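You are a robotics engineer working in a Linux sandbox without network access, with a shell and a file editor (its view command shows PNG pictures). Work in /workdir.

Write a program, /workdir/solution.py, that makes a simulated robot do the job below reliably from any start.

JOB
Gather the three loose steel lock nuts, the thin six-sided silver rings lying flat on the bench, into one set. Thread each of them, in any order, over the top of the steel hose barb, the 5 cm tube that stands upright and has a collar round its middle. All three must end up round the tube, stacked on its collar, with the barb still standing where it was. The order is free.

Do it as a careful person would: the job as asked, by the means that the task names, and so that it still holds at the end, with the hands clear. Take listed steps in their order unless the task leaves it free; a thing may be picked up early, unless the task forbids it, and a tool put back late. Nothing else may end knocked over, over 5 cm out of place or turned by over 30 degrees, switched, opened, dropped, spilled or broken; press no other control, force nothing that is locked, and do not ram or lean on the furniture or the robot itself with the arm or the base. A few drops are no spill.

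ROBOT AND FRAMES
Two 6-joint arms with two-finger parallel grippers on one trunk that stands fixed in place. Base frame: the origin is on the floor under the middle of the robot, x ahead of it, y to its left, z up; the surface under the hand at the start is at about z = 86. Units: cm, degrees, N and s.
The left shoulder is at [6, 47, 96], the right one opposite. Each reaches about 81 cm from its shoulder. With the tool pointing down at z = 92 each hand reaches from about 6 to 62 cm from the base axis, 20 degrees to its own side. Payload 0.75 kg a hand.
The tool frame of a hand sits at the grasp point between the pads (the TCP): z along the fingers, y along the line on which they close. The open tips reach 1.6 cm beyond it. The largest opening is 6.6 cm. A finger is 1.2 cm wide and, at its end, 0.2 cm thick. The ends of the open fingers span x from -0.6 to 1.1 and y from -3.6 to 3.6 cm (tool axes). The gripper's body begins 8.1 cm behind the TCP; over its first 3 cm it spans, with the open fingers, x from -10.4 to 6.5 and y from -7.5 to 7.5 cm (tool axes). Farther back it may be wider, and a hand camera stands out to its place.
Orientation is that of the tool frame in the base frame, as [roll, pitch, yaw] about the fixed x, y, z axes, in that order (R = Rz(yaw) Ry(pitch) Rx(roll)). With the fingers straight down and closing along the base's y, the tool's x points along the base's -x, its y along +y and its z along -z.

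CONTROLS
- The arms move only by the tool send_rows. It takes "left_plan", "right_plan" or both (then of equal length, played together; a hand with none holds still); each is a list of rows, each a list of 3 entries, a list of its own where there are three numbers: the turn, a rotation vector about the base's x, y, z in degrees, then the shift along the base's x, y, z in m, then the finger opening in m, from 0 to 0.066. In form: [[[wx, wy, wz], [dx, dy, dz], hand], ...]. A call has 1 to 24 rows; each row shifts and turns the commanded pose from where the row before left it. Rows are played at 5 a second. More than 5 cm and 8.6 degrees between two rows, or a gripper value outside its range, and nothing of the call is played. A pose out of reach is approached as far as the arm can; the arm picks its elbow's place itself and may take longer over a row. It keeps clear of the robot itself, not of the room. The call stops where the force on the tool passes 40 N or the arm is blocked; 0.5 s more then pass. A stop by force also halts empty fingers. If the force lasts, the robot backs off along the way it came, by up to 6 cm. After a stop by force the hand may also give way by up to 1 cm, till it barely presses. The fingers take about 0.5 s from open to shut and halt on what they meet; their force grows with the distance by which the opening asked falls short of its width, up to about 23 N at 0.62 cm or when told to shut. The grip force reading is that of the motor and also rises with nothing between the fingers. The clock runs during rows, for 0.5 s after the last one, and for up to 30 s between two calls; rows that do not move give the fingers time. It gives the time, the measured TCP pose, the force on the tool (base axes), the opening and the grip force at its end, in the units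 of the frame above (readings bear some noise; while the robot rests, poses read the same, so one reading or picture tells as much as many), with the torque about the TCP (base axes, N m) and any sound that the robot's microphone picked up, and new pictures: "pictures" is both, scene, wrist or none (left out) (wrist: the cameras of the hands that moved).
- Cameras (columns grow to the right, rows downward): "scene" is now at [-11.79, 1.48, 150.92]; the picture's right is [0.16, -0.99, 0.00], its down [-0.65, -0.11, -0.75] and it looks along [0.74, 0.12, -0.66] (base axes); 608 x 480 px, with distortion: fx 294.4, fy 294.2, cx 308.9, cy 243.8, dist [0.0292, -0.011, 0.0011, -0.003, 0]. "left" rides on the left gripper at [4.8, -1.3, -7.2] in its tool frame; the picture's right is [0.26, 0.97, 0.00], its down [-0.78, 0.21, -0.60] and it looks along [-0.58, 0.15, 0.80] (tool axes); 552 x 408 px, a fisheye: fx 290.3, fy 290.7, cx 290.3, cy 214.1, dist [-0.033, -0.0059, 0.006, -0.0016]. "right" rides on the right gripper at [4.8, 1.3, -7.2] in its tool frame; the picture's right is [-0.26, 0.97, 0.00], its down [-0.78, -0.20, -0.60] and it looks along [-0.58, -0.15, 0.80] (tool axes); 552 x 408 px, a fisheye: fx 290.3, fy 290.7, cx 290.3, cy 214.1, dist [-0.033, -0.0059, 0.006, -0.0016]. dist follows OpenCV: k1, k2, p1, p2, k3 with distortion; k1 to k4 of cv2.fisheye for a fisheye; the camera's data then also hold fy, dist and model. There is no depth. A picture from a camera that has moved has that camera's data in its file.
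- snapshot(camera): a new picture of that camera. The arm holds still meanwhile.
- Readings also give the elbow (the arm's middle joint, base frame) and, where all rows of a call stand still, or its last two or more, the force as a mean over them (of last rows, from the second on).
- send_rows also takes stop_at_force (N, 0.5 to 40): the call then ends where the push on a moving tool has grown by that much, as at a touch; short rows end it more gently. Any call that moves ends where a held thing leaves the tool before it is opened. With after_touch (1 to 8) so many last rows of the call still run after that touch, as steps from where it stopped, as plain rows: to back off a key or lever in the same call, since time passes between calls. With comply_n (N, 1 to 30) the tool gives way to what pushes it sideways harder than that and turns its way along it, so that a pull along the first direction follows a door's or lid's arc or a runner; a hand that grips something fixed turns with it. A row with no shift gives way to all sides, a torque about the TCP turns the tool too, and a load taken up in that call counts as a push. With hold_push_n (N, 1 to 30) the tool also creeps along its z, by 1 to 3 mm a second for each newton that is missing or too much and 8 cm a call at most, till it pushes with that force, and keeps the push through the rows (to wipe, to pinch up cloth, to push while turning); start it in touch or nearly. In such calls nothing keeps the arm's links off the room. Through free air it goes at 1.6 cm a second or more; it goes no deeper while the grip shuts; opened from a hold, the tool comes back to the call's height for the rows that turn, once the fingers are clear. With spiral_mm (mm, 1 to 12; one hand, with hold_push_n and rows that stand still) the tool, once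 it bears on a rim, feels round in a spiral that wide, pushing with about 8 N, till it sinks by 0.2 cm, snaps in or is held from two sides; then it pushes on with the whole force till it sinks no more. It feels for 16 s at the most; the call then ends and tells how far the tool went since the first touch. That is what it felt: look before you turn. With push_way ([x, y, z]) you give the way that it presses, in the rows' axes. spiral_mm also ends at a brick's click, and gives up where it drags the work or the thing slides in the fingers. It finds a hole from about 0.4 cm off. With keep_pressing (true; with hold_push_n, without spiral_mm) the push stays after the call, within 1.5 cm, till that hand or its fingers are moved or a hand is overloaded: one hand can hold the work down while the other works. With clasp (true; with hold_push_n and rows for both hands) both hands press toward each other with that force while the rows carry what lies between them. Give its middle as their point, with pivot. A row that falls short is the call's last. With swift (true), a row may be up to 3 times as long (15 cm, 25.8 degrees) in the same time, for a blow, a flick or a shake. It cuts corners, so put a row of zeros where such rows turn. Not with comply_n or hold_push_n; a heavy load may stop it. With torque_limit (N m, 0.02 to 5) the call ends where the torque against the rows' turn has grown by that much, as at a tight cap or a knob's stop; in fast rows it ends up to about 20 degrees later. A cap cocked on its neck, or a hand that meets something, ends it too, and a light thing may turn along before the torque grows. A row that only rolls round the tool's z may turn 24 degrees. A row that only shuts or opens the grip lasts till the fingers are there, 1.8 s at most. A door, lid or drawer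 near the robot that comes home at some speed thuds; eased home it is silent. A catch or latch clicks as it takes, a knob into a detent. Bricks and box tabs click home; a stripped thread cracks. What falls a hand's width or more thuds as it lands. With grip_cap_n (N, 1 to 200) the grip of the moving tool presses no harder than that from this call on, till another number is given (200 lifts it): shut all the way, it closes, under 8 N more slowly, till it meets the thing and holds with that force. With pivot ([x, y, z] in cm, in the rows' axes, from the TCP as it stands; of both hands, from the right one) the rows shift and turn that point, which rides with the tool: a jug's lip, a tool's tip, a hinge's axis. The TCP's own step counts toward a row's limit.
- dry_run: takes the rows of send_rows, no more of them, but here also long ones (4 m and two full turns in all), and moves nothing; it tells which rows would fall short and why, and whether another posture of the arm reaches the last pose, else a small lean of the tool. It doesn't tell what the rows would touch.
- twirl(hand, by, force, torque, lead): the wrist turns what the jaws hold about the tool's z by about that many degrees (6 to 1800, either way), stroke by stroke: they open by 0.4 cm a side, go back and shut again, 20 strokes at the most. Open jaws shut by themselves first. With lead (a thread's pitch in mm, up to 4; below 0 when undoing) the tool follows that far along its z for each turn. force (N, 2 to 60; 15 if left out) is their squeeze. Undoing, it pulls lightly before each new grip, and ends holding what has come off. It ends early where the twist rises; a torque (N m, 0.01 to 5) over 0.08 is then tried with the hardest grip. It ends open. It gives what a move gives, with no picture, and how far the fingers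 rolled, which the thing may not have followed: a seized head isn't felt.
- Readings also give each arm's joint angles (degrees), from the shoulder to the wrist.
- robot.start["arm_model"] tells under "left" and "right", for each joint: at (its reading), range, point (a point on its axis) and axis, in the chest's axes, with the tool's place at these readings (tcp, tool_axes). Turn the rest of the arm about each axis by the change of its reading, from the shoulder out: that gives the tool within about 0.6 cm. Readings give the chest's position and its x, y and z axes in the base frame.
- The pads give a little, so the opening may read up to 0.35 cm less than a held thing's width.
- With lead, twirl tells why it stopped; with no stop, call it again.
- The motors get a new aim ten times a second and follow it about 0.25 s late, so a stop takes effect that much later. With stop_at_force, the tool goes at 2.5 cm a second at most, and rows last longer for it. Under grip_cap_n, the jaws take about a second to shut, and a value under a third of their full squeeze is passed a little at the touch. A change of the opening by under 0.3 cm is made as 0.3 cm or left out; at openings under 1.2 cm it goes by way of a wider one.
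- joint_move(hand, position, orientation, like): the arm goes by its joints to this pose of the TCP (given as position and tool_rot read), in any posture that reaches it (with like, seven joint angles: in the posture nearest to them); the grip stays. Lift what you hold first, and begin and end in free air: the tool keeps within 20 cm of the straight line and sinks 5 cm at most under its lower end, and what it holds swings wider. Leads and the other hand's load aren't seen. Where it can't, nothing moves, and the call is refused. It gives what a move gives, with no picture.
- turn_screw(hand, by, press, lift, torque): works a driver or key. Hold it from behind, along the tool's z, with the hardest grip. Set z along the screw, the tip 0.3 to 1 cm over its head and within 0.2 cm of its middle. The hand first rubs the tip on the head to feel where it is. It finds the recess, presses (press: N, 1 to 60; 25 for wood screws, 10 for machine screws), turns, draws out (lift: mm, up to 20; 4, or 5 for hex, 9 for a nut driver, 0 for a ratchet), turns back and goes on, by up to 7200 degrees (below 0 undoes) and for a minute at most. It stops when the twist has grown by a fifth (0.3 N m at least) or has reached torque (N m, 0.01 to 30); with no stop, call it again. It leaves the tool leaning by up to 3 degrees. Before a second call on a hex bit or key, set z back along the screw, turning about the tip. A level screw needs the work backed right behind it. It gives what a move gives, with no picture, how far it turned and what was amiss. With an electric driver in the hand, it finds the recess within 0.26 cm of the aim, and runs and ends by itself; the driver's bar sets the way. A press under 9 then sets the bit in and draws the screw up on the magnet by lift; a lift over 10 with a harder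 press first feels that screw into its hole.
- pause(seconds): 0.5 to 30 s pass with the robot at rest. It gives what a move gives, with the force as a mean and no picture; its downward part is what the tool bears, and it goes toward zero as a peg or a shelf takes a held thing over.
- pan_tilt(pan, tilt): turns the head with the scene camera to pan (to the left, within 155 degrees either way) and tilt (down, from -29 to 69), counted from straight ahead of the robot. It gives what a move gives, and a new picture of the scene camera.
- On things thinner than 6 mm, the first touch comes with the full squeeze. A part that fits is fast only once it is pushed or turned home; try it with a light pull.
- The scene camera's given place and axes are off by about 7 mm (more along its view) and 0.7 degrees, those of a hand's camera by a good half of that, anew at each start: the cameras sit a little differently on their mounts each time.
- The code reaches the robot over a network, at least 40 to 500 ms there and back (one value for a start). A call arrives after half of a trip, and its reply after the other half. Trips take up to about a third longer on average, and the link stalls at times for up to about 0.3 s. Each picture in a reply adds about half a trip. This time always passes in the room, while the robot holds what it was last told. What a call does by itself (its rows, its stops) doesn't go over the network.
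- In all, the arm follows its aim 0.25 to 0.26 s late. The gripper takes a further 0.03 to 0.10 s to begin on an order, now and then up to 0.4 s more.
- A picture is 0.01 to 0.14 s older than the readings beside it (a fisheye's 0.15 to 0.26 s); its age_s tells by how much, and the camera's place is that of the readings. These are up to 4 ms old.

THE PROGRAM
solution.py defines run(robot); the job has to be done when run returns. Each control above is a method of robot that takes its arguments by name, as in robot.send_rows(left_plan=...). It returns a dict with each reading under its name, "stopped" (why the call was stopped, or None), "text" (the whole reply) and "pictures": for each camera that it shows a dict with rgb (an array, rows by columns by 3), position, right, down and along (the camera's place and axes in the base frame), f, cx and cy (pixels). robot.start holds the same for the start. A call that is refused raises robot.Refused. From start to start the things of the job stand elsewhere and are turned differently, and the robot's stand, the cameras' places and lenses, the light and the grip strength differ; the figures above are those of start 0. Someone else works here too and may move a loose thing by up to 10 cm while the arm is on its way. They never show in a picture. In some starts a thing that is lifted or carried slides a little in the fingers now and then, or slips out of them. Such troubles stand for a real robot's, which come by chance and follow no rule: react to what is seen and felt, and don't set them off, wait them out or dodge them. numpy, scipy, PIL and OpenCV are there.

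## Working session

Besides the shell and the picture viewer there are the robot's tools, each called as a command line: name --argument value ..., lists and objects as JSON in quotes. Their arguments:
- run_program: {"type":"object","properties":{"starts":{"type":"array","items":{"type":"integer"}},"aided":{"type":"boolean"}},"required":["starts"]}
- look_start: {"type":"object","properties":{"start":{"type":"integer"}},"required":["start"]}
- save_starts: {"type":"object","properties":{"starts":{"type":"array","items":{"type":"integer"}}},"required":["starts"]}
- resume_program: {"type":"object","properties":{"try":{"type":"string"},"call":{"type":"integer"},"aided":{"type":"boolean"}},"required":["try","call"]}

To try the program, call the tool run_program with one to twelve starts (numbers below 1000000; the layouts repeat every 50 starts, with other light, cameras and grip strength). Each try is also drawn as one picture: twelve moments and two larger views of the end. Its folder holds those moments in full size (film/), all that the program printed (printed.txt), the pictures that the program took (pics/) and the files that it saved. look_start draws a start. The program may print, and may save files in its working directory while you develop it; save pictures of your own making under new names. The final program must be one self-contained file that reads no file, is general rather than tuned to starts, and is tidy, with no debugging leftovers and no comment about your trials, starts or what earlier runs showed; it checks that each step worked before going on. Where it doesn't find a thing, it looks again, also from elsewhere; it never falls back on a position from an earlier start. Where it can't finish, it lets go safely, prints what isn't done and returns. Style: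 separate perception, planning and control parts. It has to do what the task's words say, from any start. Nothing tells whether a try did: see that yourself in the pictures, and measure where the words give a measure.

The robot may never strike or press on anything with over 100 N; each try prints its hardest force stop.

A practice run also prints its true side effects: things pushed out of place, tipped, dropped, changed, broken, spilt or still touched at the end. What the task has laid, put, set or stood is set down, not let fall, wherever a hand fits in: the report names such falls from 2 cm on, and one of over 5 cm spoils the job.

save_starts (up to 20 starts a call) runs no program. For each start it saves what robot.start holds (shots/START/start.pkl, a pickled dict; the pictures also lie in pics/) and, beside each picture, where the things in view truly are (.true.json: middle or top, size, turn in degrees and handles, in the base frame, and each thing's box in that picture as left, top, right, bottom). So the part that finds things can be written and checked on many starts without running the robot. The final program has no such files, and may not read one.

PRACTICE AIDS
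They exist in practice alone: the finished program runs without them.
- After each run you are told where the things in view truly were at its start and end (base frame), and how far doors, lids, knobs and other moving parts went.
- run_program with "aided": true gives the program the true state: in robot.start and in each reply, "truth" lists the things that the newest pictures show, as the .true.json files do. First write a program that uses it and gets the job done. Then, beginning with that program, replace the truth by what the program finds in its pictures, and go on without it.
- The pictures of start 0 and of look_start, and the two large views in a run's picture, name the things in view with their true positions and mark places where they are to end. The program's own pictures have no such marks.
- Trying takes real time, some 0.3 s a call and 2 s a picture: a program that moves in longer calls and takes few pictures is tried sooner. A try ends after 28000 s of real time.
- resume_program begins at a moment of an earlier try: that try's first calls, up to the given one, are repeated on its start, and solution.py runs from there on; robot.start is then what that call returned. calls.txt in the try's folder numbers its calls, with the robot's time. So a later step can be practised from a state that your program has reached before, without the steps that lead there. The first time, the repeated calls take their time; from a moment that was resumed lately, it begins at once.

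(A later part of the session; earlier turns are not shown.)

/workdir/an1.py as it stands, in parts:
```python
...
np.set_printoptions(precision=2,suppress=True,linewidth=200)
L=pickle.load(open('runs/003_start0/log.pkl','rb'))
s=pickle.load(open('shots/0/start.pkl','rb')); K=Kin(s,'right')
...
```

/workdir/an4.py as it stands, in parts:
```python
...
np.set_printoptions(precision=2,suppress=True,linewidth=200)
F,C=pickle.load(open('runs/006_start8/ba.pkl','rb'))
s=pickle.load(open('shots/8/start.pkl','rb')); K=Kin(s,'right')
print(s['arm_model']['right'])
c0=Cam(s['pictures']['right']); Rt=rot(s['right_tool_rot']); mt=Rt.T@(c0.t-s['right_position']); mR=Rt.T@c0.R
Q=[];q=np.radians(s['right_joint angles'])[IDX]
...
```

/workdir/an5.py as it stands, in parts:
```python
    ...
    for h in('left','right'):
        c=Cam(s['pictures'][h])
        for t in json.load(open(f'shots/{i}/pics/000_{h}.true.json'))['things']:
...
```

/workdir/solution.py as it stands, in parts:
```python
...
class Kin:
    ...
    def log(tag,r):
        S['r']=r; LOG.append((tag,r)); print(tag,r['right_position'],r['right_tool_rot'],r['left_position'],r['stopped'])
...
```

View /workdir/v/a.png

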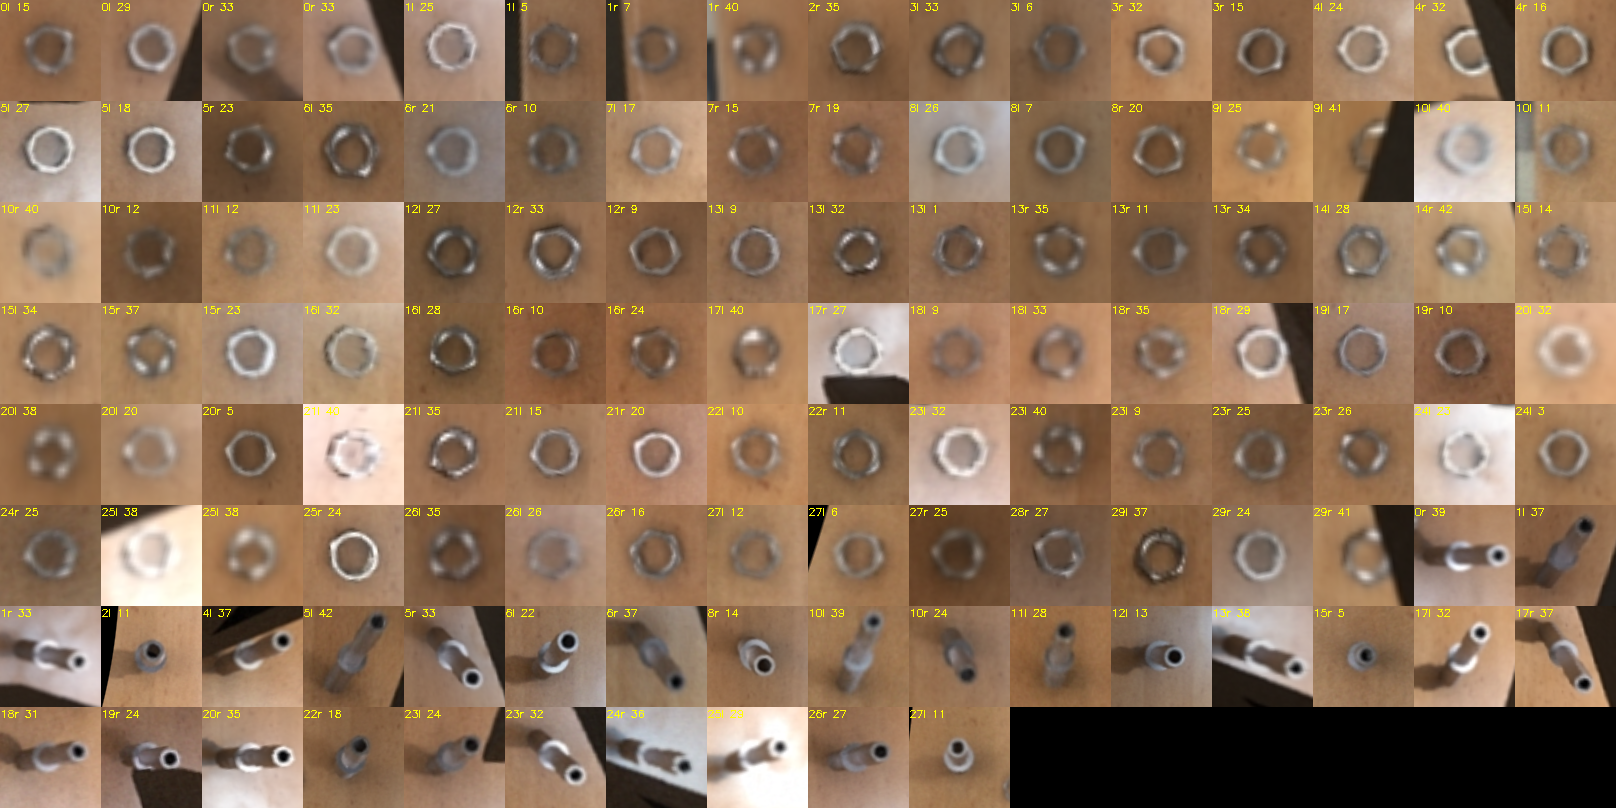

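```bash
cd /workdir; df -h . | tail -1; cat runs/006_start8/pics/001_right.json; mkdir -p src; cat > src/a_base.py <<'E'
"""Thread three lock nuts over an upright hose barb.

The hand leans so that its camera looks straight down through the nut that it holds. Each arm is
calibrated on the way from the grain of the bench, and every approach is steered by pictures.
Lengths are in cm, angles in radians, and poses in the base frame unless said otherwise.
"""
from dataclasses import dataclass
from functools import cached_property

import cv2
import numpy as np
from scipy.ndimage import map_coordinates
from scipy.spatial.transform import Rotation

DEG = np.pi / 180
UP = np.array([0.0, 0.0, 1.0])
SIDES = {"right": -1, "left": 1}

BENCH = 86.0
NUT_COUNT = 3
NUT_HEIGHT, NUT_BORE, NUT_FLAT, NUT_CORNER = 0.4, 0.75, 0.9, 1.04
BARB_TOP, BARB_BORE, BARB_LIP = BENCH + 5.1, 0.36, 0.53
COLLAR_TOP, COLLAR_RIM = BENCH + 2.45, 0.9

# A finger's end in the tool frame, and how its edges run back per cm of its length.
TIP_FRONT, TIP_BACK, TIP_END, TIP_THICKNESS = 0.844, -0.142, 1.635, 0.186
FRONT_SLOPE, BACK_SLOPE, INNER_SLOPE, OUTER_SLOPE = 0.208, -0.344, 0.091, 0.409
WIDE_OPEN = 6.6


# ------------------------------------------------------------------------------------ geometry

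def turn(vector):
    """Rotation matrix of a rotation vector."""
    return cv2.Rodrigues(np.array(vector, float))[0]


def turn_vector(matrix):
    return Rotation.from_matrix(matrix).as_rotvec()


def squared_up(columns):
    """The rotation matrix nearest to three rounded axes."""
    return Rotation.from_matrix(np.array(columns, float).T).as_matrix()


def wrap(angle, period=2 * np.pi):
    return (angle + period / 2) % period - period / 2


def spot(xy, height):
    return np.array([xy[0], xy[1], height], float)


def apart(a, b):
    """Horizontal distance between two places."""
    return float(np.hypot(a[0] - b[0], a[1] - b[1]))


def compass(angles):
    """Horizontal unit vectors."""
    angles = np.asarray(angles, float)
    return np.stack([np.cos(angles), np.sin(angles), np.zeros_like(angles)], -1)


def slopes(function, x, step=1e-5):
    """A vector function's value and its Jacobian."""
    value = function(x)
    return value, np.array([function(x + d) - value for d in step * np.eye(len(x))]).T / step


@dataclass
class Pose:
    R: np.ndarray
    t: np.ndarray

    def __matmul__(self, other):
        return Pose(self.R @ other.R, self.place(other.t))

    def place(self, points):
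        return np.asarray(points, float) @ self.R.T + self.t

    def local(self, points):
        return (np.asarray(points, float) - self.t) @ self.R

    def inverse(self):
        return Pose(self.R.T, -self.t @ self.R)

    def shifted(self, shift):
        return Pose(self.R, self.t + shift)


def tool_reading(reply, side):
    angles = reply[side + "_tool_rot"]
    return Pose(Rotation.from_euler("xyz", angles, degrees=True).as_matrix(),
                np.array(reply[side + "_position"], float))


class Chain:
    """Kinematics of one arm, from the model that the robot gives."""

    JOINTS = [0, 1, 3, 4, 5, 6]

    def __init__(self, start, side):
        model = start["arm_model"][side]
        chest = np.array(start["chest position"], float)
        axes = np.array(model["axis"], float)[self.JOINTS]
        self.axes = axes / np.linalg.norm(axes, axis=1, keepdims=True)
        self.points = np.array(model["point"], float)[self.JOINTS] + chest
        self.zero = np.radians(model["at"])[self.JOINTS]
        self.limits = np.radians(model["range"])[self.JOINTS].T
        self.tool = Pose(squared_up(model["tool_axes"]), model["tcp"] + chest)
        self.shoulder, elbow, wrist = self.points[[1, 2, 4]]
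        self.span = np.linalg.norm(elbow - self.shoulder) + np.linalg.norm(wrist - elbow)
        self.wrist = self.tool.local(wrist)

    def _walk(self, joints):
        link, axes, points = Pose(np.eye(3), np.zeros(3)), [], []
        for axis, point, angle in zip(self.axes, self.points, joints - self.zero):
            axes.append(link.R @ axis)
            points.append(link.place(point))
            R = turn(axis * angle)
            link = link @ Pose(R, point - R @ point)
        return link @ self.tool, np.array(axes), np.array(points)

    def pose(self, joints):
        return self._walk(joints)[0]

    def solve(self, goal, seed):
        """The joint angles near the seed that give the pose, or None."""
        joints = np.array(seed, float)
        for _ in range(40):
            pose, axes, points = self._walk(joints)
            error = np.r_[goal.t - pose.t, turn_vector(goal.R @ pose.R.T)]
            if np.abs(error).max() < 1e-6:
                return joints
            jacobian = np.vstack([np.cross(axes, pose.t - points).T, axes.T])
            step = np.linalg.lstsq(jacobian, error, rcond=None)[0]
            joints += step * min(1.0, 0.4 / np.abs(step).max())
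        return None

    def slack(self, goal):
        """How much farther the wrist could be from the shoulder."""
        return self.span - np.linalg.norm(goal.place(self.wrist) - self.shoulder)

    def bearing(self, place):
        return np.arctan2(*(place[:2] - self.shoulder[:2])[::-1])

    def posture(self, goal, margin=6 * DEG):
        """Elbow-up joint angles for a hand that points downward, or None if out of range."""
        if self.slack(goal) < 0.6:
            return None
        bearing = self.bearing(goal.place(self.wrist))
        roll = wrap(bearing + np.pi - np.arctan2(goal.R[1, 0], goal.R[0, 0]))
        joints = self.solve(goal, [bearing, 20 * DEG, 80 * DEG, 0.0, 70 * DEG, roll])
        if joints is None:
            return None
        joints = wrap(joints)
        low, high = self.limits
        in_range = np.all((joints > low + margin) & (joints < high - margin))
        return joints if in_range and joints[4] > 15 * DEG else None


E
cat > src/b_view.py <<'E'
# ---------------------------------------------------------------------------------- perception

class View:
    """A fisheye picture and the pose of the camera that took it."""

    def __init__(self, picture, pose):
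        self.rgb = picture["rgb"].astype(np.float32)
        self.focal = np.array([picture["f"], picture["fy"]])
        self.middle = np.array([picture["cx"], picture["cy"]])
        self.dist = np.r_[picture["dist"][::-1], 1.0]
        self.pose = pose

    def project(self, points, pose=None):
        local = (pose or self.pose).local(points)
        radius = np.hypot(local[..., 0], local[..., 1]) + 1e-12
        angle = np.arctan2(radius, local[..., 2])
        scale = angle * np.polyval(self.dist, angle ** 2) / radius
        return local[..., :2] * scale[..., None] * self.focal + self.middle

    def on_level(self, pixels, height, pose=None):
        """Where the rays of these pixels meet a level plane."""
        pose = pose or self.pose
        flat = (pixels - self.middle) / self.focal
        angle = bent = np.linalg.norm(flat, axis=-1, keepdims=True) + 1e-12
        for _ in range(6):
            angle = bent / np.polyval(self.dist, angle ** 2)
        rays = np.concatenate([flat * np.sin(angle) / bent, np.cos(angle)], -1) @ pose.R.T
        return pose.t + rays * (height - pose.t[2]) / rays[..., 2:]

    def from_above(self, image, centre, cells, step, border=np.nan):
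        """The image laid out on a level grid round centre; columns run along x, rows along y."""
        ticks = np.arange(-cells, cells + 1) * step
        x, y = np.meshgrid(ticks, ticks)
        pixels = self.project(np.dstack([x, y, 0 * x]) + centre).astype(np.float32)
        return cv2.remap(image, pixels, None, cv2.INTER_LINEAR, borderValue=border)

    @cached_property
    def light(self):
        return np.log(self.rgb.mean(2) + 10)

    @cached_property
    def steel(self):
        """High on steel, which is bluer than wood in the shade and brighter in the glare."""
        return blurred(np.log(self.rgb[..., 2] + 10) - 0.5 * np.log(self.rgb[..., 0] + 10), 0.7)

    @cached_property
    def grain(self):
        """The fine pattern of the wood; NaN on the fingers and in burnt-out glare."""
        grey = blurred(self.rgb.mean(2), 1.5)
        usable = ((grey > 0.4 * np.percentile(grey, 70)) & (grey < 245)).astype(np.uint8)
        usable = cv2.erode(usable, np.ones((11, 11), np.uint8), borderValue=0)
        grain = np.clip(blurred(self.light, 0.8) - blurred(self.light, 3.0), -0.04, 0.04)
        return np.where(usable, grain, np.float32("nan"))


def blurred(image, sigma):
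    return cv2.GaussianBlur(image, (0, 0), sigma)


def sample(image, pixels):
    return map_coordinates(image, [pixels[..., 1], pixels[..., 0]], order=1, mode="nearest")


def summit(before, at, after):
    """Offset of a parabola's top from the middle one of three samples."""
    return np.clip((before - after) / (2 * np.minimum(before + after - 2 * at, -1e-9)), -1, 1)


def edge_normals(view, points, tangents, pose=None):
    pixels = view.project(points, pose)
    along = view.project(points + 0.01 * tangents, pose) - pixels
    along /= np.linalg.norm(along, axis=1, keepdims=True)
    return pixels, along[:, ::-1] * [-1, 1]


def fit_outline(view, image, outline, spread, reaches):
    """Fit outline(x) -> (points, tangents) to the edges at which the image rises.

    Seen from the camera, the brighter side lies to the right of each tangent. x starts at zero
    and is expected within spread. Gives x and the share of the outline that lies on an edge.
    """
    x, spread = np.zeros(len(spread)), np.asarray(spread, float)
    for reach in reaches:
        pixels, normals = edge_normals(view, *outline(x))
        offsets = np.arange(-reach - 0.75, reach + 0.76, 0.25)
        profile = sample(image, pixels[:, None] + offsets[:, None] * normals[:, None])
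        rise, rows = profile[:, 6:] - profile[:, :-6], np.arange(len(pixels))
        best = np.clip(rise.argmax(1), 1, rise.shape[1] - 2)
        found = offsets[best + 3] + 0.25 * summit(*(rise[rows, best + d] for d in (-1, 0, 1)))
        edges = pixels + found[:, None] * normals
        strength = np.clip(rise[rows, best] / 0.05, 0, 1)

        def misses(y):
            return ((view.project(outline(y)[0]) - edges) * normals).sum(1)

        for _ in range(3):
            miss, jacobian = slopes(misses, x)
            weighted = jacobian.T * strength / (1 + (4 * miss / reach) ** 2) / 0.5 ** 2
            x = x - np.linalg.solve(weighted @ jacobian + np.diag(spread ** -2),
                                    weighted @ miss + x / spread ** 2)
    return x, float(np.mean(strength * (np.abs(misses(x)) < 1.0)))


def finger_outline(width):
    """The edges of both fingers against the bench, in the tool frame."""
    points, tangents = [], []
    for side in (-1, 1):
        y = side * width / 2
        edges = [((TIP_FRONT, y), (TIP_BACK - TIP_FRONT, 0, 0), np.linspace(0.2, 0.8, 8), side),
                 ((TIP_BACK, y), (BACK_SLOPE, side * INNER_SLOPE, -1), np.linspace(0.3, 3, 14), side),
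                 ((TIP_FRONT, y + side * TIP_THICKNESS), (FRONT_SLOPE, side * OUTER_SLOPE, -1),
                  np.linspace(0.3, 2.5, 14), -side)]
        for begin, way, lengths, sense in edges:
            points += [spot(begin, TIP_END) + length * np.array(way) for length in lengths]
            tangents += [sense * np.array(way, float)] * len(lengths)
    return np.array(points), np.array(tangents)


def find_mount(picture, tool, width):
    """The camera's pose in the tool frame, from where it sees the fingers; and the fit's share."""
    given = Pose(squared_up([picture[key] for key in ("right", "down", "along")]),
                 np.array(picture["position"], float))
    view = View(picture, tool.inverse() @ given)
    points, tangents = finger_outline(width)
    normals = edge_normals(view, points, tangents)[1]
    ticks = np.arange(-1.5, 1.51, 0.1)
    shifts = np.stack(np.meshgrid(ticks, ticks, ticks), -1).reshape(-1, 3)
    pixels, soft = view.project(points + shifts[:, None]), blurred(view.light, 1.5)
    rise = sample(soft, pixels + 2 * normals) - sample(soft, pixels - 2 * normals)
    shift = shifts[rise.sum(1).argmax()]

    def moved(x):
        return Pose(turn(x[3:]), shift + x[:3])

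    x, share = fit_outline(view, blurred(view.rgb.mean(2), 0.7) / 200,
                           lambda x: (moved(x).place(points), tangents),
                           [0.3] * 3 + [0.4 * DEG] * 3, (6, 4, 3, 3))
    return moved(x).inverse() @ view.pose, share


def match_grain(first, second, search=14, patch=16, cells=240):
    """Pixels of two views that show the same spots of the bench."""
    step = (max(first.pose.t[2], second.pose.t[2]) - BENCH) / first.focal[0]
    centre = spot((first.pose.t + second.pose.t) / 2, BENCH)
    one, two = (view.from_above(view.grain, centre, cells, step) for view in (first, second))
    edge, pairs = patch + search, []
    for row in range(edge, 2 * cells - edge, 22):
        for column in range(edge, 2 * cells - edge, 22):
            piece = one[row - patch:row + patch + 1, column - patch:column + patch + 1]
            field = two[row - edge:row + edge + 1, column - edge:column + edge + 1]
            if np.isnan(piece).any() or np.isnan(field[search:-search, search:-search]).any():
                continue
            likeness = cv2.matchTemplate(np.nan_to_num(field), piece, cv2.TM_CCOEFF_NORMED)
            _, best, _, (i, j) = cv2.minMaxLoc(likeness)
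            if best > 0.45 and 0 < i < 2 * search and 0 < j < 2 * search:
                fine = summit(*likeness[j, i - 1:i + 2]), summit(*likeness[j - 1:j + 2, i])
                here = np.array([column, row]) - cells
                pairs.append([spot(here, 0), spot(here + fine + (i - search, j - search), 0)])
    pairs = np.reshape(pairs, (-1, 2, 3)) * step + centre
    return first.project(pairs[:, 0]), second.project(pairs[:, 1])


class Eye:
    """A hand's camera. It learns by how much the arm's joints truly lie off their readings."""

    PRIOR = np.array([0.3, 0.6, 0.8, 3.0, 3.0, 3.0]) * DEG
    PLAY = np.array([0.08, 0.06, 0.06, 0.1, 0.1, 0.1]) * DEG
    DRIFT = np.array([0.005, 0.03, 0.03, 0.03, 0.03, 0.03]) * DEG

    def __init__(self, chain):
        self.chain = chain
        self.mount = None
        self.offsets = np.zeros(6)
        self.doubt = np.diag(self.PRIOR ** 2)
        self.last = None

    def camera(self, joints):
        return self.chain.pose(joints) @ self.mount

    def see(self, picture, joints):
        """Place a picture that was taken at these joint readings, and learn from it."""
        view = View(picture, self.camera(joints + self.offsets))
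        if self.last is not None:
            self._learn(*self.last, view, joints)
        self.last = view, joints
        return view

    def _learn(self, old, old_joints, new, new_joints):
        """Make the two views agree on the bench; x holds the offsets and each view's play."""
        before = old.pose
        old.pose = self.camera(old_joints + self.offsets)
        old_pixels, new_pixels = match_grain(old, new)
        old.pose = before
        if len(old_pixels) < 20:
            return

        def misses(x):
            points = old.on_level(old_pixels, BENCH, self.camera(old_joints + x[:6] + x[6:12]))
            return (new.project(points, self.camera(new_joints + x[:6] + x[12:])) - new_pixels).ravel()

        prior = np.diag(np.r_[np.zeros(6), self.PLAY ** -2, self.PLAY ** -2])
        prior[:6, :6] = np.linalg.inv(self.doubt + np.diag(self.DRIFT ** 2))
        x = expected = np.r_[self.offsets, np.zeros(12)]
        for tolerance in (8, 4, 2, 1, 0.6, 0.4, 0.4):
            miss, jacobian = slopes(misses, x)
            distance = np.hypot(miss[::2], miss[1::2])
            weighted = jacobian.T * np.repeat(1 / (1 + (distance / tolerance) ** 2) ** 2, 2) / 0.6 ** 2
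            information = weighted @ jacobian + prior
            x = x - np.linalg.solve(information, weighted @ miss + prior @ (x - expected))
        self.note = (len(distance), int(np.sum(distance < 0.7)), float(np.median(distance)), x[6:] / DEG)  # DEV
        if np.sum(distance < 0.7) >= max(15, 0.4 * len(distance)):
            self.offsets, self.doubt = x[:6], np.linalg.inv(information)[:6, :6]
            new.pose = self.camera(new_joints + x[:6] + x[12:])


E
cat > t1.py <<'E'
import pickle, glob, json, time
exec(open('src/a_base.py').read()+open('src/b_view.py').read())
np.set_printoptions(precision=2,suppress=True,linewidth=200)
def loadpic(path):
    p=json.load(open(path.replace('.png','.json'))); p['rgb']=cv2.imread(path)[...,::-1].copy(); return p
def ppose(p): return Pose(squared_up([p[k] for k in('right','down','along')]),np.array(p['position']))
for st,run in[(8,'006_start8'),(0,'003_start0')]:
  s=pickle.load(open(f'shots/{st}/start.pkl','rb'))
  for h in('right','left'):
    K=Chain(s,h); E=Eye(K); t=time.time(); E.mount,sh=find_mount(s['pictures'][h],tool_reading(s,h),s[h+'_width'])
    given=tool_reading(s,h).inverse()@ppose(s['pictures'][h]); print(h,E.mount.t-given.t,turn_vector(E.mount.R@given.R.T)/DEG,sh,time.time()-t)
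    for f in sorted(glob.glob(f'runs/{run}/pics/*_{h}.png'))[:24]:
        p=loadpic(f); T=ppose(p)@given.inverse(); q=K.posture(T,0)
        if q is None: print('none'); continue
        t=time.time(); E.note=None; v=E.see(p,q); print(f[-13:],T.t,E.offsets/DEG,np.sqrt(np.diag(E.doubt))/DEG,E.note and (E.note[:2],round(E.note[2],2),E.note[3][6:]),round(time.time()-t,2))
E
python t1.py
```

```text
/dev/vda        252G  1.6G   80G   2% /
{"position": [26.6, -7.01, 107.63], "right": [0.257, 0.9664, 0.0041], "down": [0.7724, -0.2079, 0.6], "along": [0.5808, -0.1511, -0.7999], "f": 290.3, "cx": 290.3, "cy": 214.1, "fy": 290.7, "dist": [-0.033, -0.0059, 0.006, -0.0016], "model": "fisheye", "age_s": 0.208}right [-0.38 -0.43  0.59] [-0.38 -0.2   0.04] 1.0 0.7802300453186035
000_right.png [ 32.77 -13.31 101.94] [0. 0. 0. 0. 0. 0.] [0.3 0.6 0.8 3.  3.  3. ] None 0.0
001_right.png [ 31.54  -8.25 100.41] [-0.    0.04 -0.11 -2.7  -0.59  2.57] [0.3  0.43 0.65 0.33 0.55 0.99] ((107, 101), 0.12, array([0.  , 0.01, 0.01, 0.01, 0.01, 0.  ])) 0.22
002_right.png [31.69 -8.03 97.92] [-0.    0.08 -0.09 -2.71 -0.63  2.6 ] [0.3  0.41 0.63 0.32 0.45 0.96] ((132, 128), 0.12, array([ 0.  ,  0.01,  0.  ,  0.01, -0.02,  0.01])) 0.29
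003_right.png [31.64 -8.05 94.87] [-0.    0.09 -0.06 -2.67 -0.66  2.63] [0.3  0.4  0.61 0.29 0.37 0.93] ((128, 123), 0.14, array([-0.02,  0.  ,  0.  , -0.01, -0.01, -0.  ])) 0.27
005_right.png [31.62 -8.08 92.91] [-0.    0.12 -0.05 -2.66 -0.69  2.67] [0.3  0.39 0.61 0.28 0.35 0.92] ((138, 131), 0.13, array([-0.  ,  0.01,  0.01,  0.01, -0.01,  0.01])) 0.28
006_right.png [31.61 -8.09 90.92] [-0.    0.15 -0.04 -2.66 -0.73  2.68] [0.3  0.38 0.61 0.27 0.33 0.91] ((132, 119), 0.17, array([-0.01,  0.01,  0.01, -0.  , -0.02,  0.01])) 0.26
007_right.png [31.69 -8.17 92.98] [-0.    0.15  0.03 -2.7  -0.77  2.75] [0.3  0.36 0.55 0.26 0.31 0.7 ] ((98, 91), 0.15, array([-0.01,  0.  ,  0.01, -0.  ,  0.02,  0.  ])) 0.24
009_right.png [31.53 -8.07 91.07] [-0.    0.13  0.07 -2.63 -0.8   2.91] [0.3  0.35 0.5  0.23 0.26 0.46] ((99, 95), 0.13, array([-0.03, -0.01,  0.  , -0.01,  0.01, -0.  ])) 0.24
010_right.png [31.5  -8.13 91.23] [-0.    0.16  0.01 -2.6  -0.72  2.82] [0.3  0.35 0.48 0.22 0.24 0.41] ((58, 52), 0.18, array([-0.03,  0.03, -0.  , -0.01, -0.03,  0.  ])) 0.22
none
013_right.png [31.34 -8.27 94.45] [-0.    0.21 -0.03 -2.59 -0.71  2.75] [0.3  0.33 0.46 0.19 0.21 0.33] ((50, 48), 0.16, array([ 0.01, -0.01, -0.  ,  0.02,  0.01,  0.  ])) 0.22
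014_right.png [31.53 -8.29 94.48] [-0.    0.15  0.09 -2.56 -0.8   2.7 ] [0.3  0.32 0.42 0.18 0.19 0.29] ((81, 78), 0.17, array([ 0.01,  0.01, -0.01, -0.  , -0.03, -0.01])) 0.22
015_right.png [31.41 -8.1  94.42] [-0.    0.15  0.04 -2.54 -0.78  2.69] [0.3  0.3  0.39 0.17 0.18 0.27] ((93, 90), 0.13, array([-0.  , -0.02,  0.  ,  0.  ,  0.05,  0.01])) 0.22
017_right.png [31.61 -7.97 95.79] [-0.    0.16  0.02 -2.55 -0.79  2.69] [0.3  0.29 0.38 0.17 0.18 0.27] ((89, 87), 0.14, array([ 0.02,  0.  , -0.01,  0.  , -0.03, -0.01])) 0.22
018_right.png [ 30.96 -13.95  96.23] [-0.    0.12  0.07 -2.57 -0.77  2.68] [0.3  0.27 0.33 0.15 0.17 0.24] ((97, 88), 0.15, array([ 0.01,  0.01,  0.  ,  0.  , -0.01,  0.02])) 0.24
019_right.png [ 30.54 -20.13  94.78] [-0.    0.13  0.03 -2.59 -0.72  2.73] [0.3  0.26 0.32 0.13 0.16 0.23] ((111, 101), 0.15, array([-0.  ,  0.01, -0.01, -0.02, -0.02,  0.01])) 0.25
021_right.png [ 30.58 -20.08  93.11] [-0.    0.12  0.04 -2.59 -0.73  2.73] [0.3  0.26 0.32 0.13 0.16 0.23] ((137, 129), 0.14, array([-0.01, -0.01, -0.  , -0.  ,  0.  , -0.  ])) 0.26
022_right.png [ 30.51 -20.18  91.14] [-0.    0.14  0.02 -2.59 -0.71  2.73] [0.3  0.26 0.32 0.14 0.16 0.24] ((142, 137), 0.15, array([-0.  ,  0.02, -0.  , -0.01, -0.01,  0.01])) 0.26
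023_right.png [ 30.58 -20.1   90.13] [-0.    0.13  0.03 -2.59 -0.72  2.73] [0.3  0.26 0.32 0.14 0.16 0.24] ((136, 131), 0.16, array([-0.01, -0.01,  0.01,  0.  ,  0.02, -0.  ])) 0.25
025_right.png [ 30.46 -20.24  89.88] [-0.    0.12  0.04 -2.59 -0.73  2.72] [0.3  0.26 0.32 0.14 0.16 0.23] ((123, 121), 0.19, array([-0.01,  0.01,  0.01, -0.01, -0.01,  0.01])) 0.26
026_right.png [ 30.43 -20.14  90.01] [-0.    0.13  0.04 -2.57 -0.73  2.75] [0.3  0.26 0.31 0.14 0.16 0.22] ((107, 101), 0.22, array([-0.04,  0.01, -0.01, -0.02, -0.03, -0.01])) 0.25
027_right.png [ 30.33 -20.33  90.72] [-0.    0.07  0.11 -2.55 -0.78  2.71] [0.3  0.24 0.27 0.12 0.13 0.17] ((84, 76), 0.14, array([ 0.03, -0.  , -0.  ,  0.02,  0.01, -0.01])) 0.23
029_right.png [ 30.63 -20.22  93.84] [-0.    0.08  0.11 -2.55 -0.78  2.71] [0.3  0.22 0.26 0.12 0.13 0.17] ((116, 116), 0.12, array([ 0.02, -0.  ,  0.01,  0.03,  0.  ,  0.02])) 0.24
031_right.png [ 32.96  -6.34 100.23] [-0.    0.11  0.05 -2.59 -0.72  2.77] [0.3  0.21 0.24 0.11 0.12 0.15] ((58, 56), 0.11, array([ 0.02, -0.01,  0.01,  0.01,  0.06,  0.  ])) 0.21
left [ 0.33  0.14 -0.12] [0.32 0.16 0.06] 0.9946032762527466 0.8629124164581299
/000_left.png [ 32.89  13.19 101.92] [0. 0. 0. 0. 0. 0.] [0.3 0.6 0.8 3.  3.  3. ] None 0.0
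/042_left.png [ 26.15  11.85 103.52] [-0.   -0.09  0.24 -0.39 -0.43 -0.43] [0.3  0.37 0.51 0.35 0.45 0.49] ((88, 76), 0.14, array([-0.  ,  0.01,  0.01,  0.03, -0.  ,  0.04])) 0.24
none
none
right [ 0.52 -0.51 -0.72] [ 0.11 -0.15  0.12] 1.0 0.6041276454925537
000_right.png [ 34.01  -9.87 101.79] [0. 0. 0. 0. 0. 0.] [0.3 0.6 0.8 3.  3.  3. ] None 0.0
001_right.png [45.52 -9.25 99.28] [-0.   -0.04 -0.2   0.3   0.54 -0.41] [0.3  0.38 0.55 0.36 0.39 0.63] ((48, 40), 0.34, array([-0.  ,  0.  ,  0.  ,  0.  , -0.01,  0.01])) 0.18
002_right.png [45.67 -9.39 99.25] [ 0.   -0.04 -0.2   0.3   0.53 -0.41] [0.3  0.38 0.55 0.36 0.39 0.63] ((149, 149), 0.17, array([ 0.01, -0.01, -0.  , -0.01,  0.01, -0.  ])) 0.22
003_right.png [45.55 -9.5  93.54] [ 0.    0.1  -0.37  0.39  0.76 -0.4 ] [0.3  0.32 0.49 0.27 0.24 0.62] ((118, 112), 0.18, array([-0.  ,  0.01,  0.  ,  0.01,  0.01,  0.01])) 0.2
005_right.png [45.58 -9.46 91.66] [ 0.    0.09 -0.35  0.38  0.74 -0.41] [0.3  0.31 0.49 0.27 0.24 0.61] ((110, 98), 0.25, array([-0.01,  0.  ,  0.01, -0.  ,  0.  ,  0.01])) 0.23
006_right.png [45.62 -9.52 90.25] [-0.    0.1  -0.36  0.39  0.75 -0.4 ] [0.3  0.31 0.49 0.26 0.24 0.61] ((114, 91), 0.34, array([ 0.  ,  0.  , -0.  ,  0.01, -0.01,  0.  ])) 0.24
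007_right.png [45.69 -9.32 96.23] [ 0.    0.13 -0.42  0.45  0.77 -0.36] [0.3  0.28 0.47 0.21 0.2  0.6 ] ((89, 83), 0.21, array([ 0.  , -0.  ,  0.  , -0.01,  0.01,  0.01])) 0.23
008_right.png [45.6  -9.24 96.09] [ 0.    0.13 -0.42  0.45  0.77 -0.36] [0.3  0.28 0.47 0.22 0.21 0.6 ] ((127, 120), 0.19, array([ 0.01, -0.01, -0.01, -0.01,  0.  , -0.  ])) 0.25
010_right.png [45.73 -9.47 96.02] [-0.    0.13 -0.42  0.45  0.77 -0.36] [0.3  0.29 0.47 0.22 0.21 0.6 ] ((127, 122), 0.22, array([-0.  , -0.01, -0.  ,  0.04, -0.  ,  0.01])) 0.2
011_right.png [45.72 -9.51 96.05] [-0.    0.13 -0.42  0.45  0.77 -0.36] [0.3  0.29 0.47 0.22 0.21 0.6 ] ((134, 128), 0.21, array([ 0.  ,  0.  , -0.  , -0.04,  0.  , -0.01])) 0.21
012_right.png [45.45 -9.45 95.96] [-0.    0.13 -0.42  0.45  0.77 -0.36] [0.3  0.29 0.47 0.22 0.21 0.6 ] ((137, 126), 0.17, array([-0.  ,  0.  ,  0.  , -0.  , -0.01, -0.  ])) 0.21
none
none
none
065_right.png [44.39 -9.26 93.71] [ 0.    0.18 -0.43  0.52  0.77 -0.46] [0.3  0.23 0.31 0.16 0.15 0.23] ((79, 73), 0.24, array([0.01, 0.  , 0.01, 0.03, 0.03, 0.04])) 0.2
067_right.png [44.61 -9.52 92.61] [ 0.    0.18 -0.43  0.52  0.77 -0.46] [0.3  0.23 0.31 0.16 0.15 0.23] None 0.08
068_right.png [44.36 -9.5  97.16] [ 0.    0.18 -0.44  0.52  0.77 -0.46] [0.3  0.23 0.31 0.16 0.15 0.23] ((24, 23), 0.28, array([0.01, 0.  , 0.  , 0.01, 0.  , 0.  ])) 0.15
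left [ 0.28 -0.05 -0.39] [ 0.05 -0.07  0.2 ] 1.0 0.7225680351257324
/000_left.png [ 32.65  13.83 105.73] [0. 0. 0. 0. 0. 0.] [0.3 0.6 0.8 3.  3.  3. ] None 0.0
```

```bash
cd /workdir; cat > src/c_find.py <<'E'
def ring_response(plan, step, radii):
    """How clearly each cell of a level picture is the middle of a bright ring."""
    ridges = []
    for way in compass(np.arange(20) * np.pi / 10):
        hole, ring, beyond = (
            cv2.warpAffine(plan, np.c_[np.eye(2), -way[:2] * radius / step], plan.shape, borderValue=np.nan)
            for radius in radii)
        ridges.append(np.minimum(ring - hole, ring - beyond))
    return np.sort(np.nan_to_num(ridges), axis=0)[1:15].mean(0)


def peaks(response, centre, step, least, spacing):
    """The places and heights of the response's summits, highest first."""
    size = 2 * int(spacing / step) + 1
    tops = (response >= cv2.dilate(response, np.ones((size, size), np.uint8))) & (response > least)
    found = []
    for row, column in np.argwhere(tops[1:-1, 1:-1]) + 1:
        fine = summit(*response[row, column - 1:column + 2]), summit(*response[row - 1:row + 2, column])
        cell = np.array([column, row]) + fine - len(response) // 2
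        found.append((centre + spot(cell * step, 0), float(response[row, column])))
    return sorted(found, key=lambda peak: -peak[1])


def find_rings(view, centre, extent, radii, least):
    """Bright rings on the level of centre, up to extent away from it."""
    step = (view.pose.t[2] - centre[2]) / view.focal[0]
    plan = view.from_above(view.steel, centre, int((extent + radii[2]) / step) + 2, step)
    return peaks(ring_response(plan, step, radii), centre, step, least, radii[1] * 1.5)


NUT_RING = (0.4, 0.85, 1.3)
LIP_RING = (0.1, 0.47, 0.85)


E
cat > dev.py <<'E'
import pickle, glob, json, time, sys
exec(''.join(open(f).read() for f in sorted(glob.glob('/workdir/src/[a-y]_*.py'))))
np.set_printoptions(precision=2,suppress=True,linewidth=220)
def loadpic(path):
    p=json.load(open(path.replace('.png','.json'))); p['rgb']=cv2.imread(path)[...,::-1].copy(); return p
def ppose(p): return Pose(squared_up([p[k] for k in('right','down','along')]),np.array(p['position']))
def grid(A,n,out):
    A=list(A)
    while len(A)%n: A.append(A[0]*0)
    cv2.imwrite(out,np.vstack([np.hstack(A[k:k+n]) for k in range(0,len(A),n)]))
def tile(v,p,half,cells,txt=''):
    im=v.from_above(v.rgb,p,cells,half/cells,0)[...,::-1].clip(0,255).astype(np.uint8).copy()
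    for k,l in enumerate(txt.split('\n')): cv2.putText(im,l,(0,10+11*k),0,.35,(0,255,255))
    return im
E
cat > t2.py <<'E'
from dev import *
for name,z,radii in[('nut',86.3,NUT_RING),('barb',BARB_TOP,LIP_RING)]:
  TP=[];FP=[]
  for i in range(30):
    s=pickle.load(open(f'shots/{i}/start.pkl','rb'))
    for h in('left','right'):
        v=View(s['pictures'][h],ppose(s['pictures'][h])); H=v.pose.t[2]-z
        R=find_rings(v,spot(v.pose.t,z),H,radii,-.02); used=set()
        for t in json.load(open(f'shots/{i}/pics/000_{h}.true.json'))['things']:
            if t['name'] not in('steel lock nut','steel hose barb') or 'box' not in t: continue
            b=t['box']; uv=np.array([(b[0]+b[2])/2,(b[1]+b[3])/2]); p=v.on_level(uv,t['centre'][2])
            if name not in t['name']:
                if name=='nut': used|={k for k,r in enumerate(R) if b[0]<v.project(r[0])[0]<b[2] and b[1]<v.project(r[0])[1]<b[3]}
                continue
            p[2]=z; ks=[k for k,r in enumerate(R) if apart(r[0],p)<.7]; used|=set(ks)
            ang=np.degrees(np.arctan2(apart(p,v.pose.t),H))
            if min(b[:2])<=0 or b[2]>=551 or b[3]>=407 or ang>45: continue
            sc=R[ks[0]][1] if ks else -.02
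            im=tile(v,R[ks[0]][0] if ks else p,2,50,f'{i}{h[0]} {ang:.0f}\n{sc:.3f}')
            if np.median(im)>50: TP.append((sc,im))
        for k,r in enumerate(R):
            if k not in used and r[1]>0 and apart(r[0],v.pose.t)<H: FP.append((r[1],tile(v,r[0],2,50,f'{i}{h[0]} {r[0][0]:.0f} {r[0][1]:.0f}\n{r[1]:.3f}')))
  TP.sort(key=lambda a:a[0]);FP.sort(key=lambda a:-a[0])
  print(name,np.percentile([a[0] for a in TP],[0,10,50,90])*100,len(FP))
  grid([a[1] for a in TP[:32]+FP[:32]],16,f'v/{name}.png')
cv2.imwrite('v/a.png',np.vstack([cv2.imread('v/nut.png'),cv2.imread('v/barb.png')]))
E
time python t2.py
```

```text
Still running in the background as job /tmp/bash_jobs.1000/f515fcdeccff (pid 1892).
```

View /workdir/v/a.png

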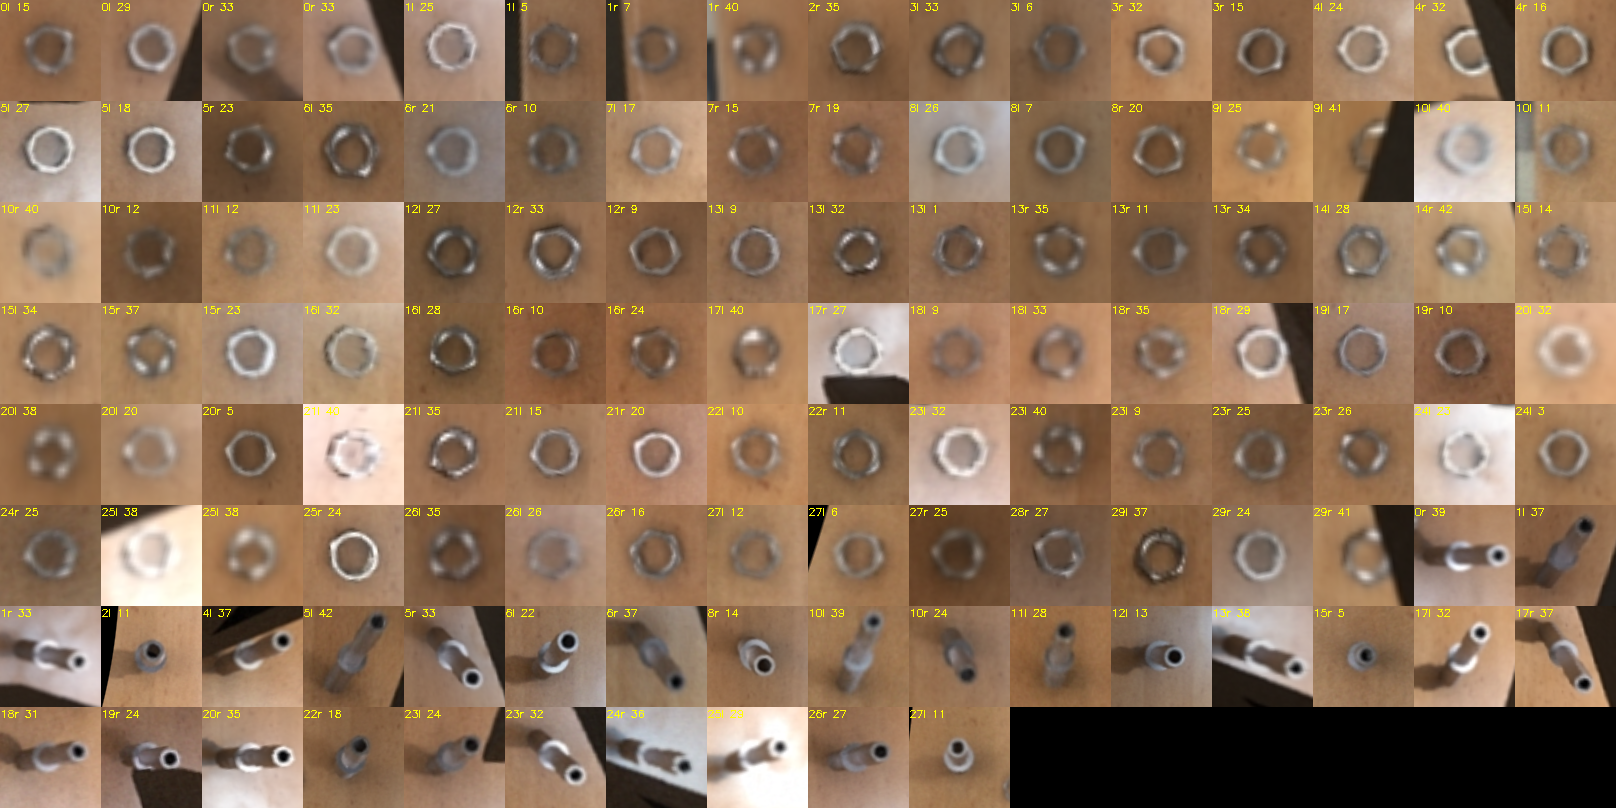

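```bash
cd /workdir; kill -- -$(cat /tmp/bash_jobs.1000/f515fcdeccff/pid); sed -i 's/radii,-.02); used/radii,.003); used/' t2.py; time timeout 300 python t2.py
```

```text
nut [-2.    5.67 19.22 32.73] 1311
barb [-2.    3.69 18.43 36.43] 6702
real	0m31.503s
user	0m35.652s
sys	0m3.663s
```

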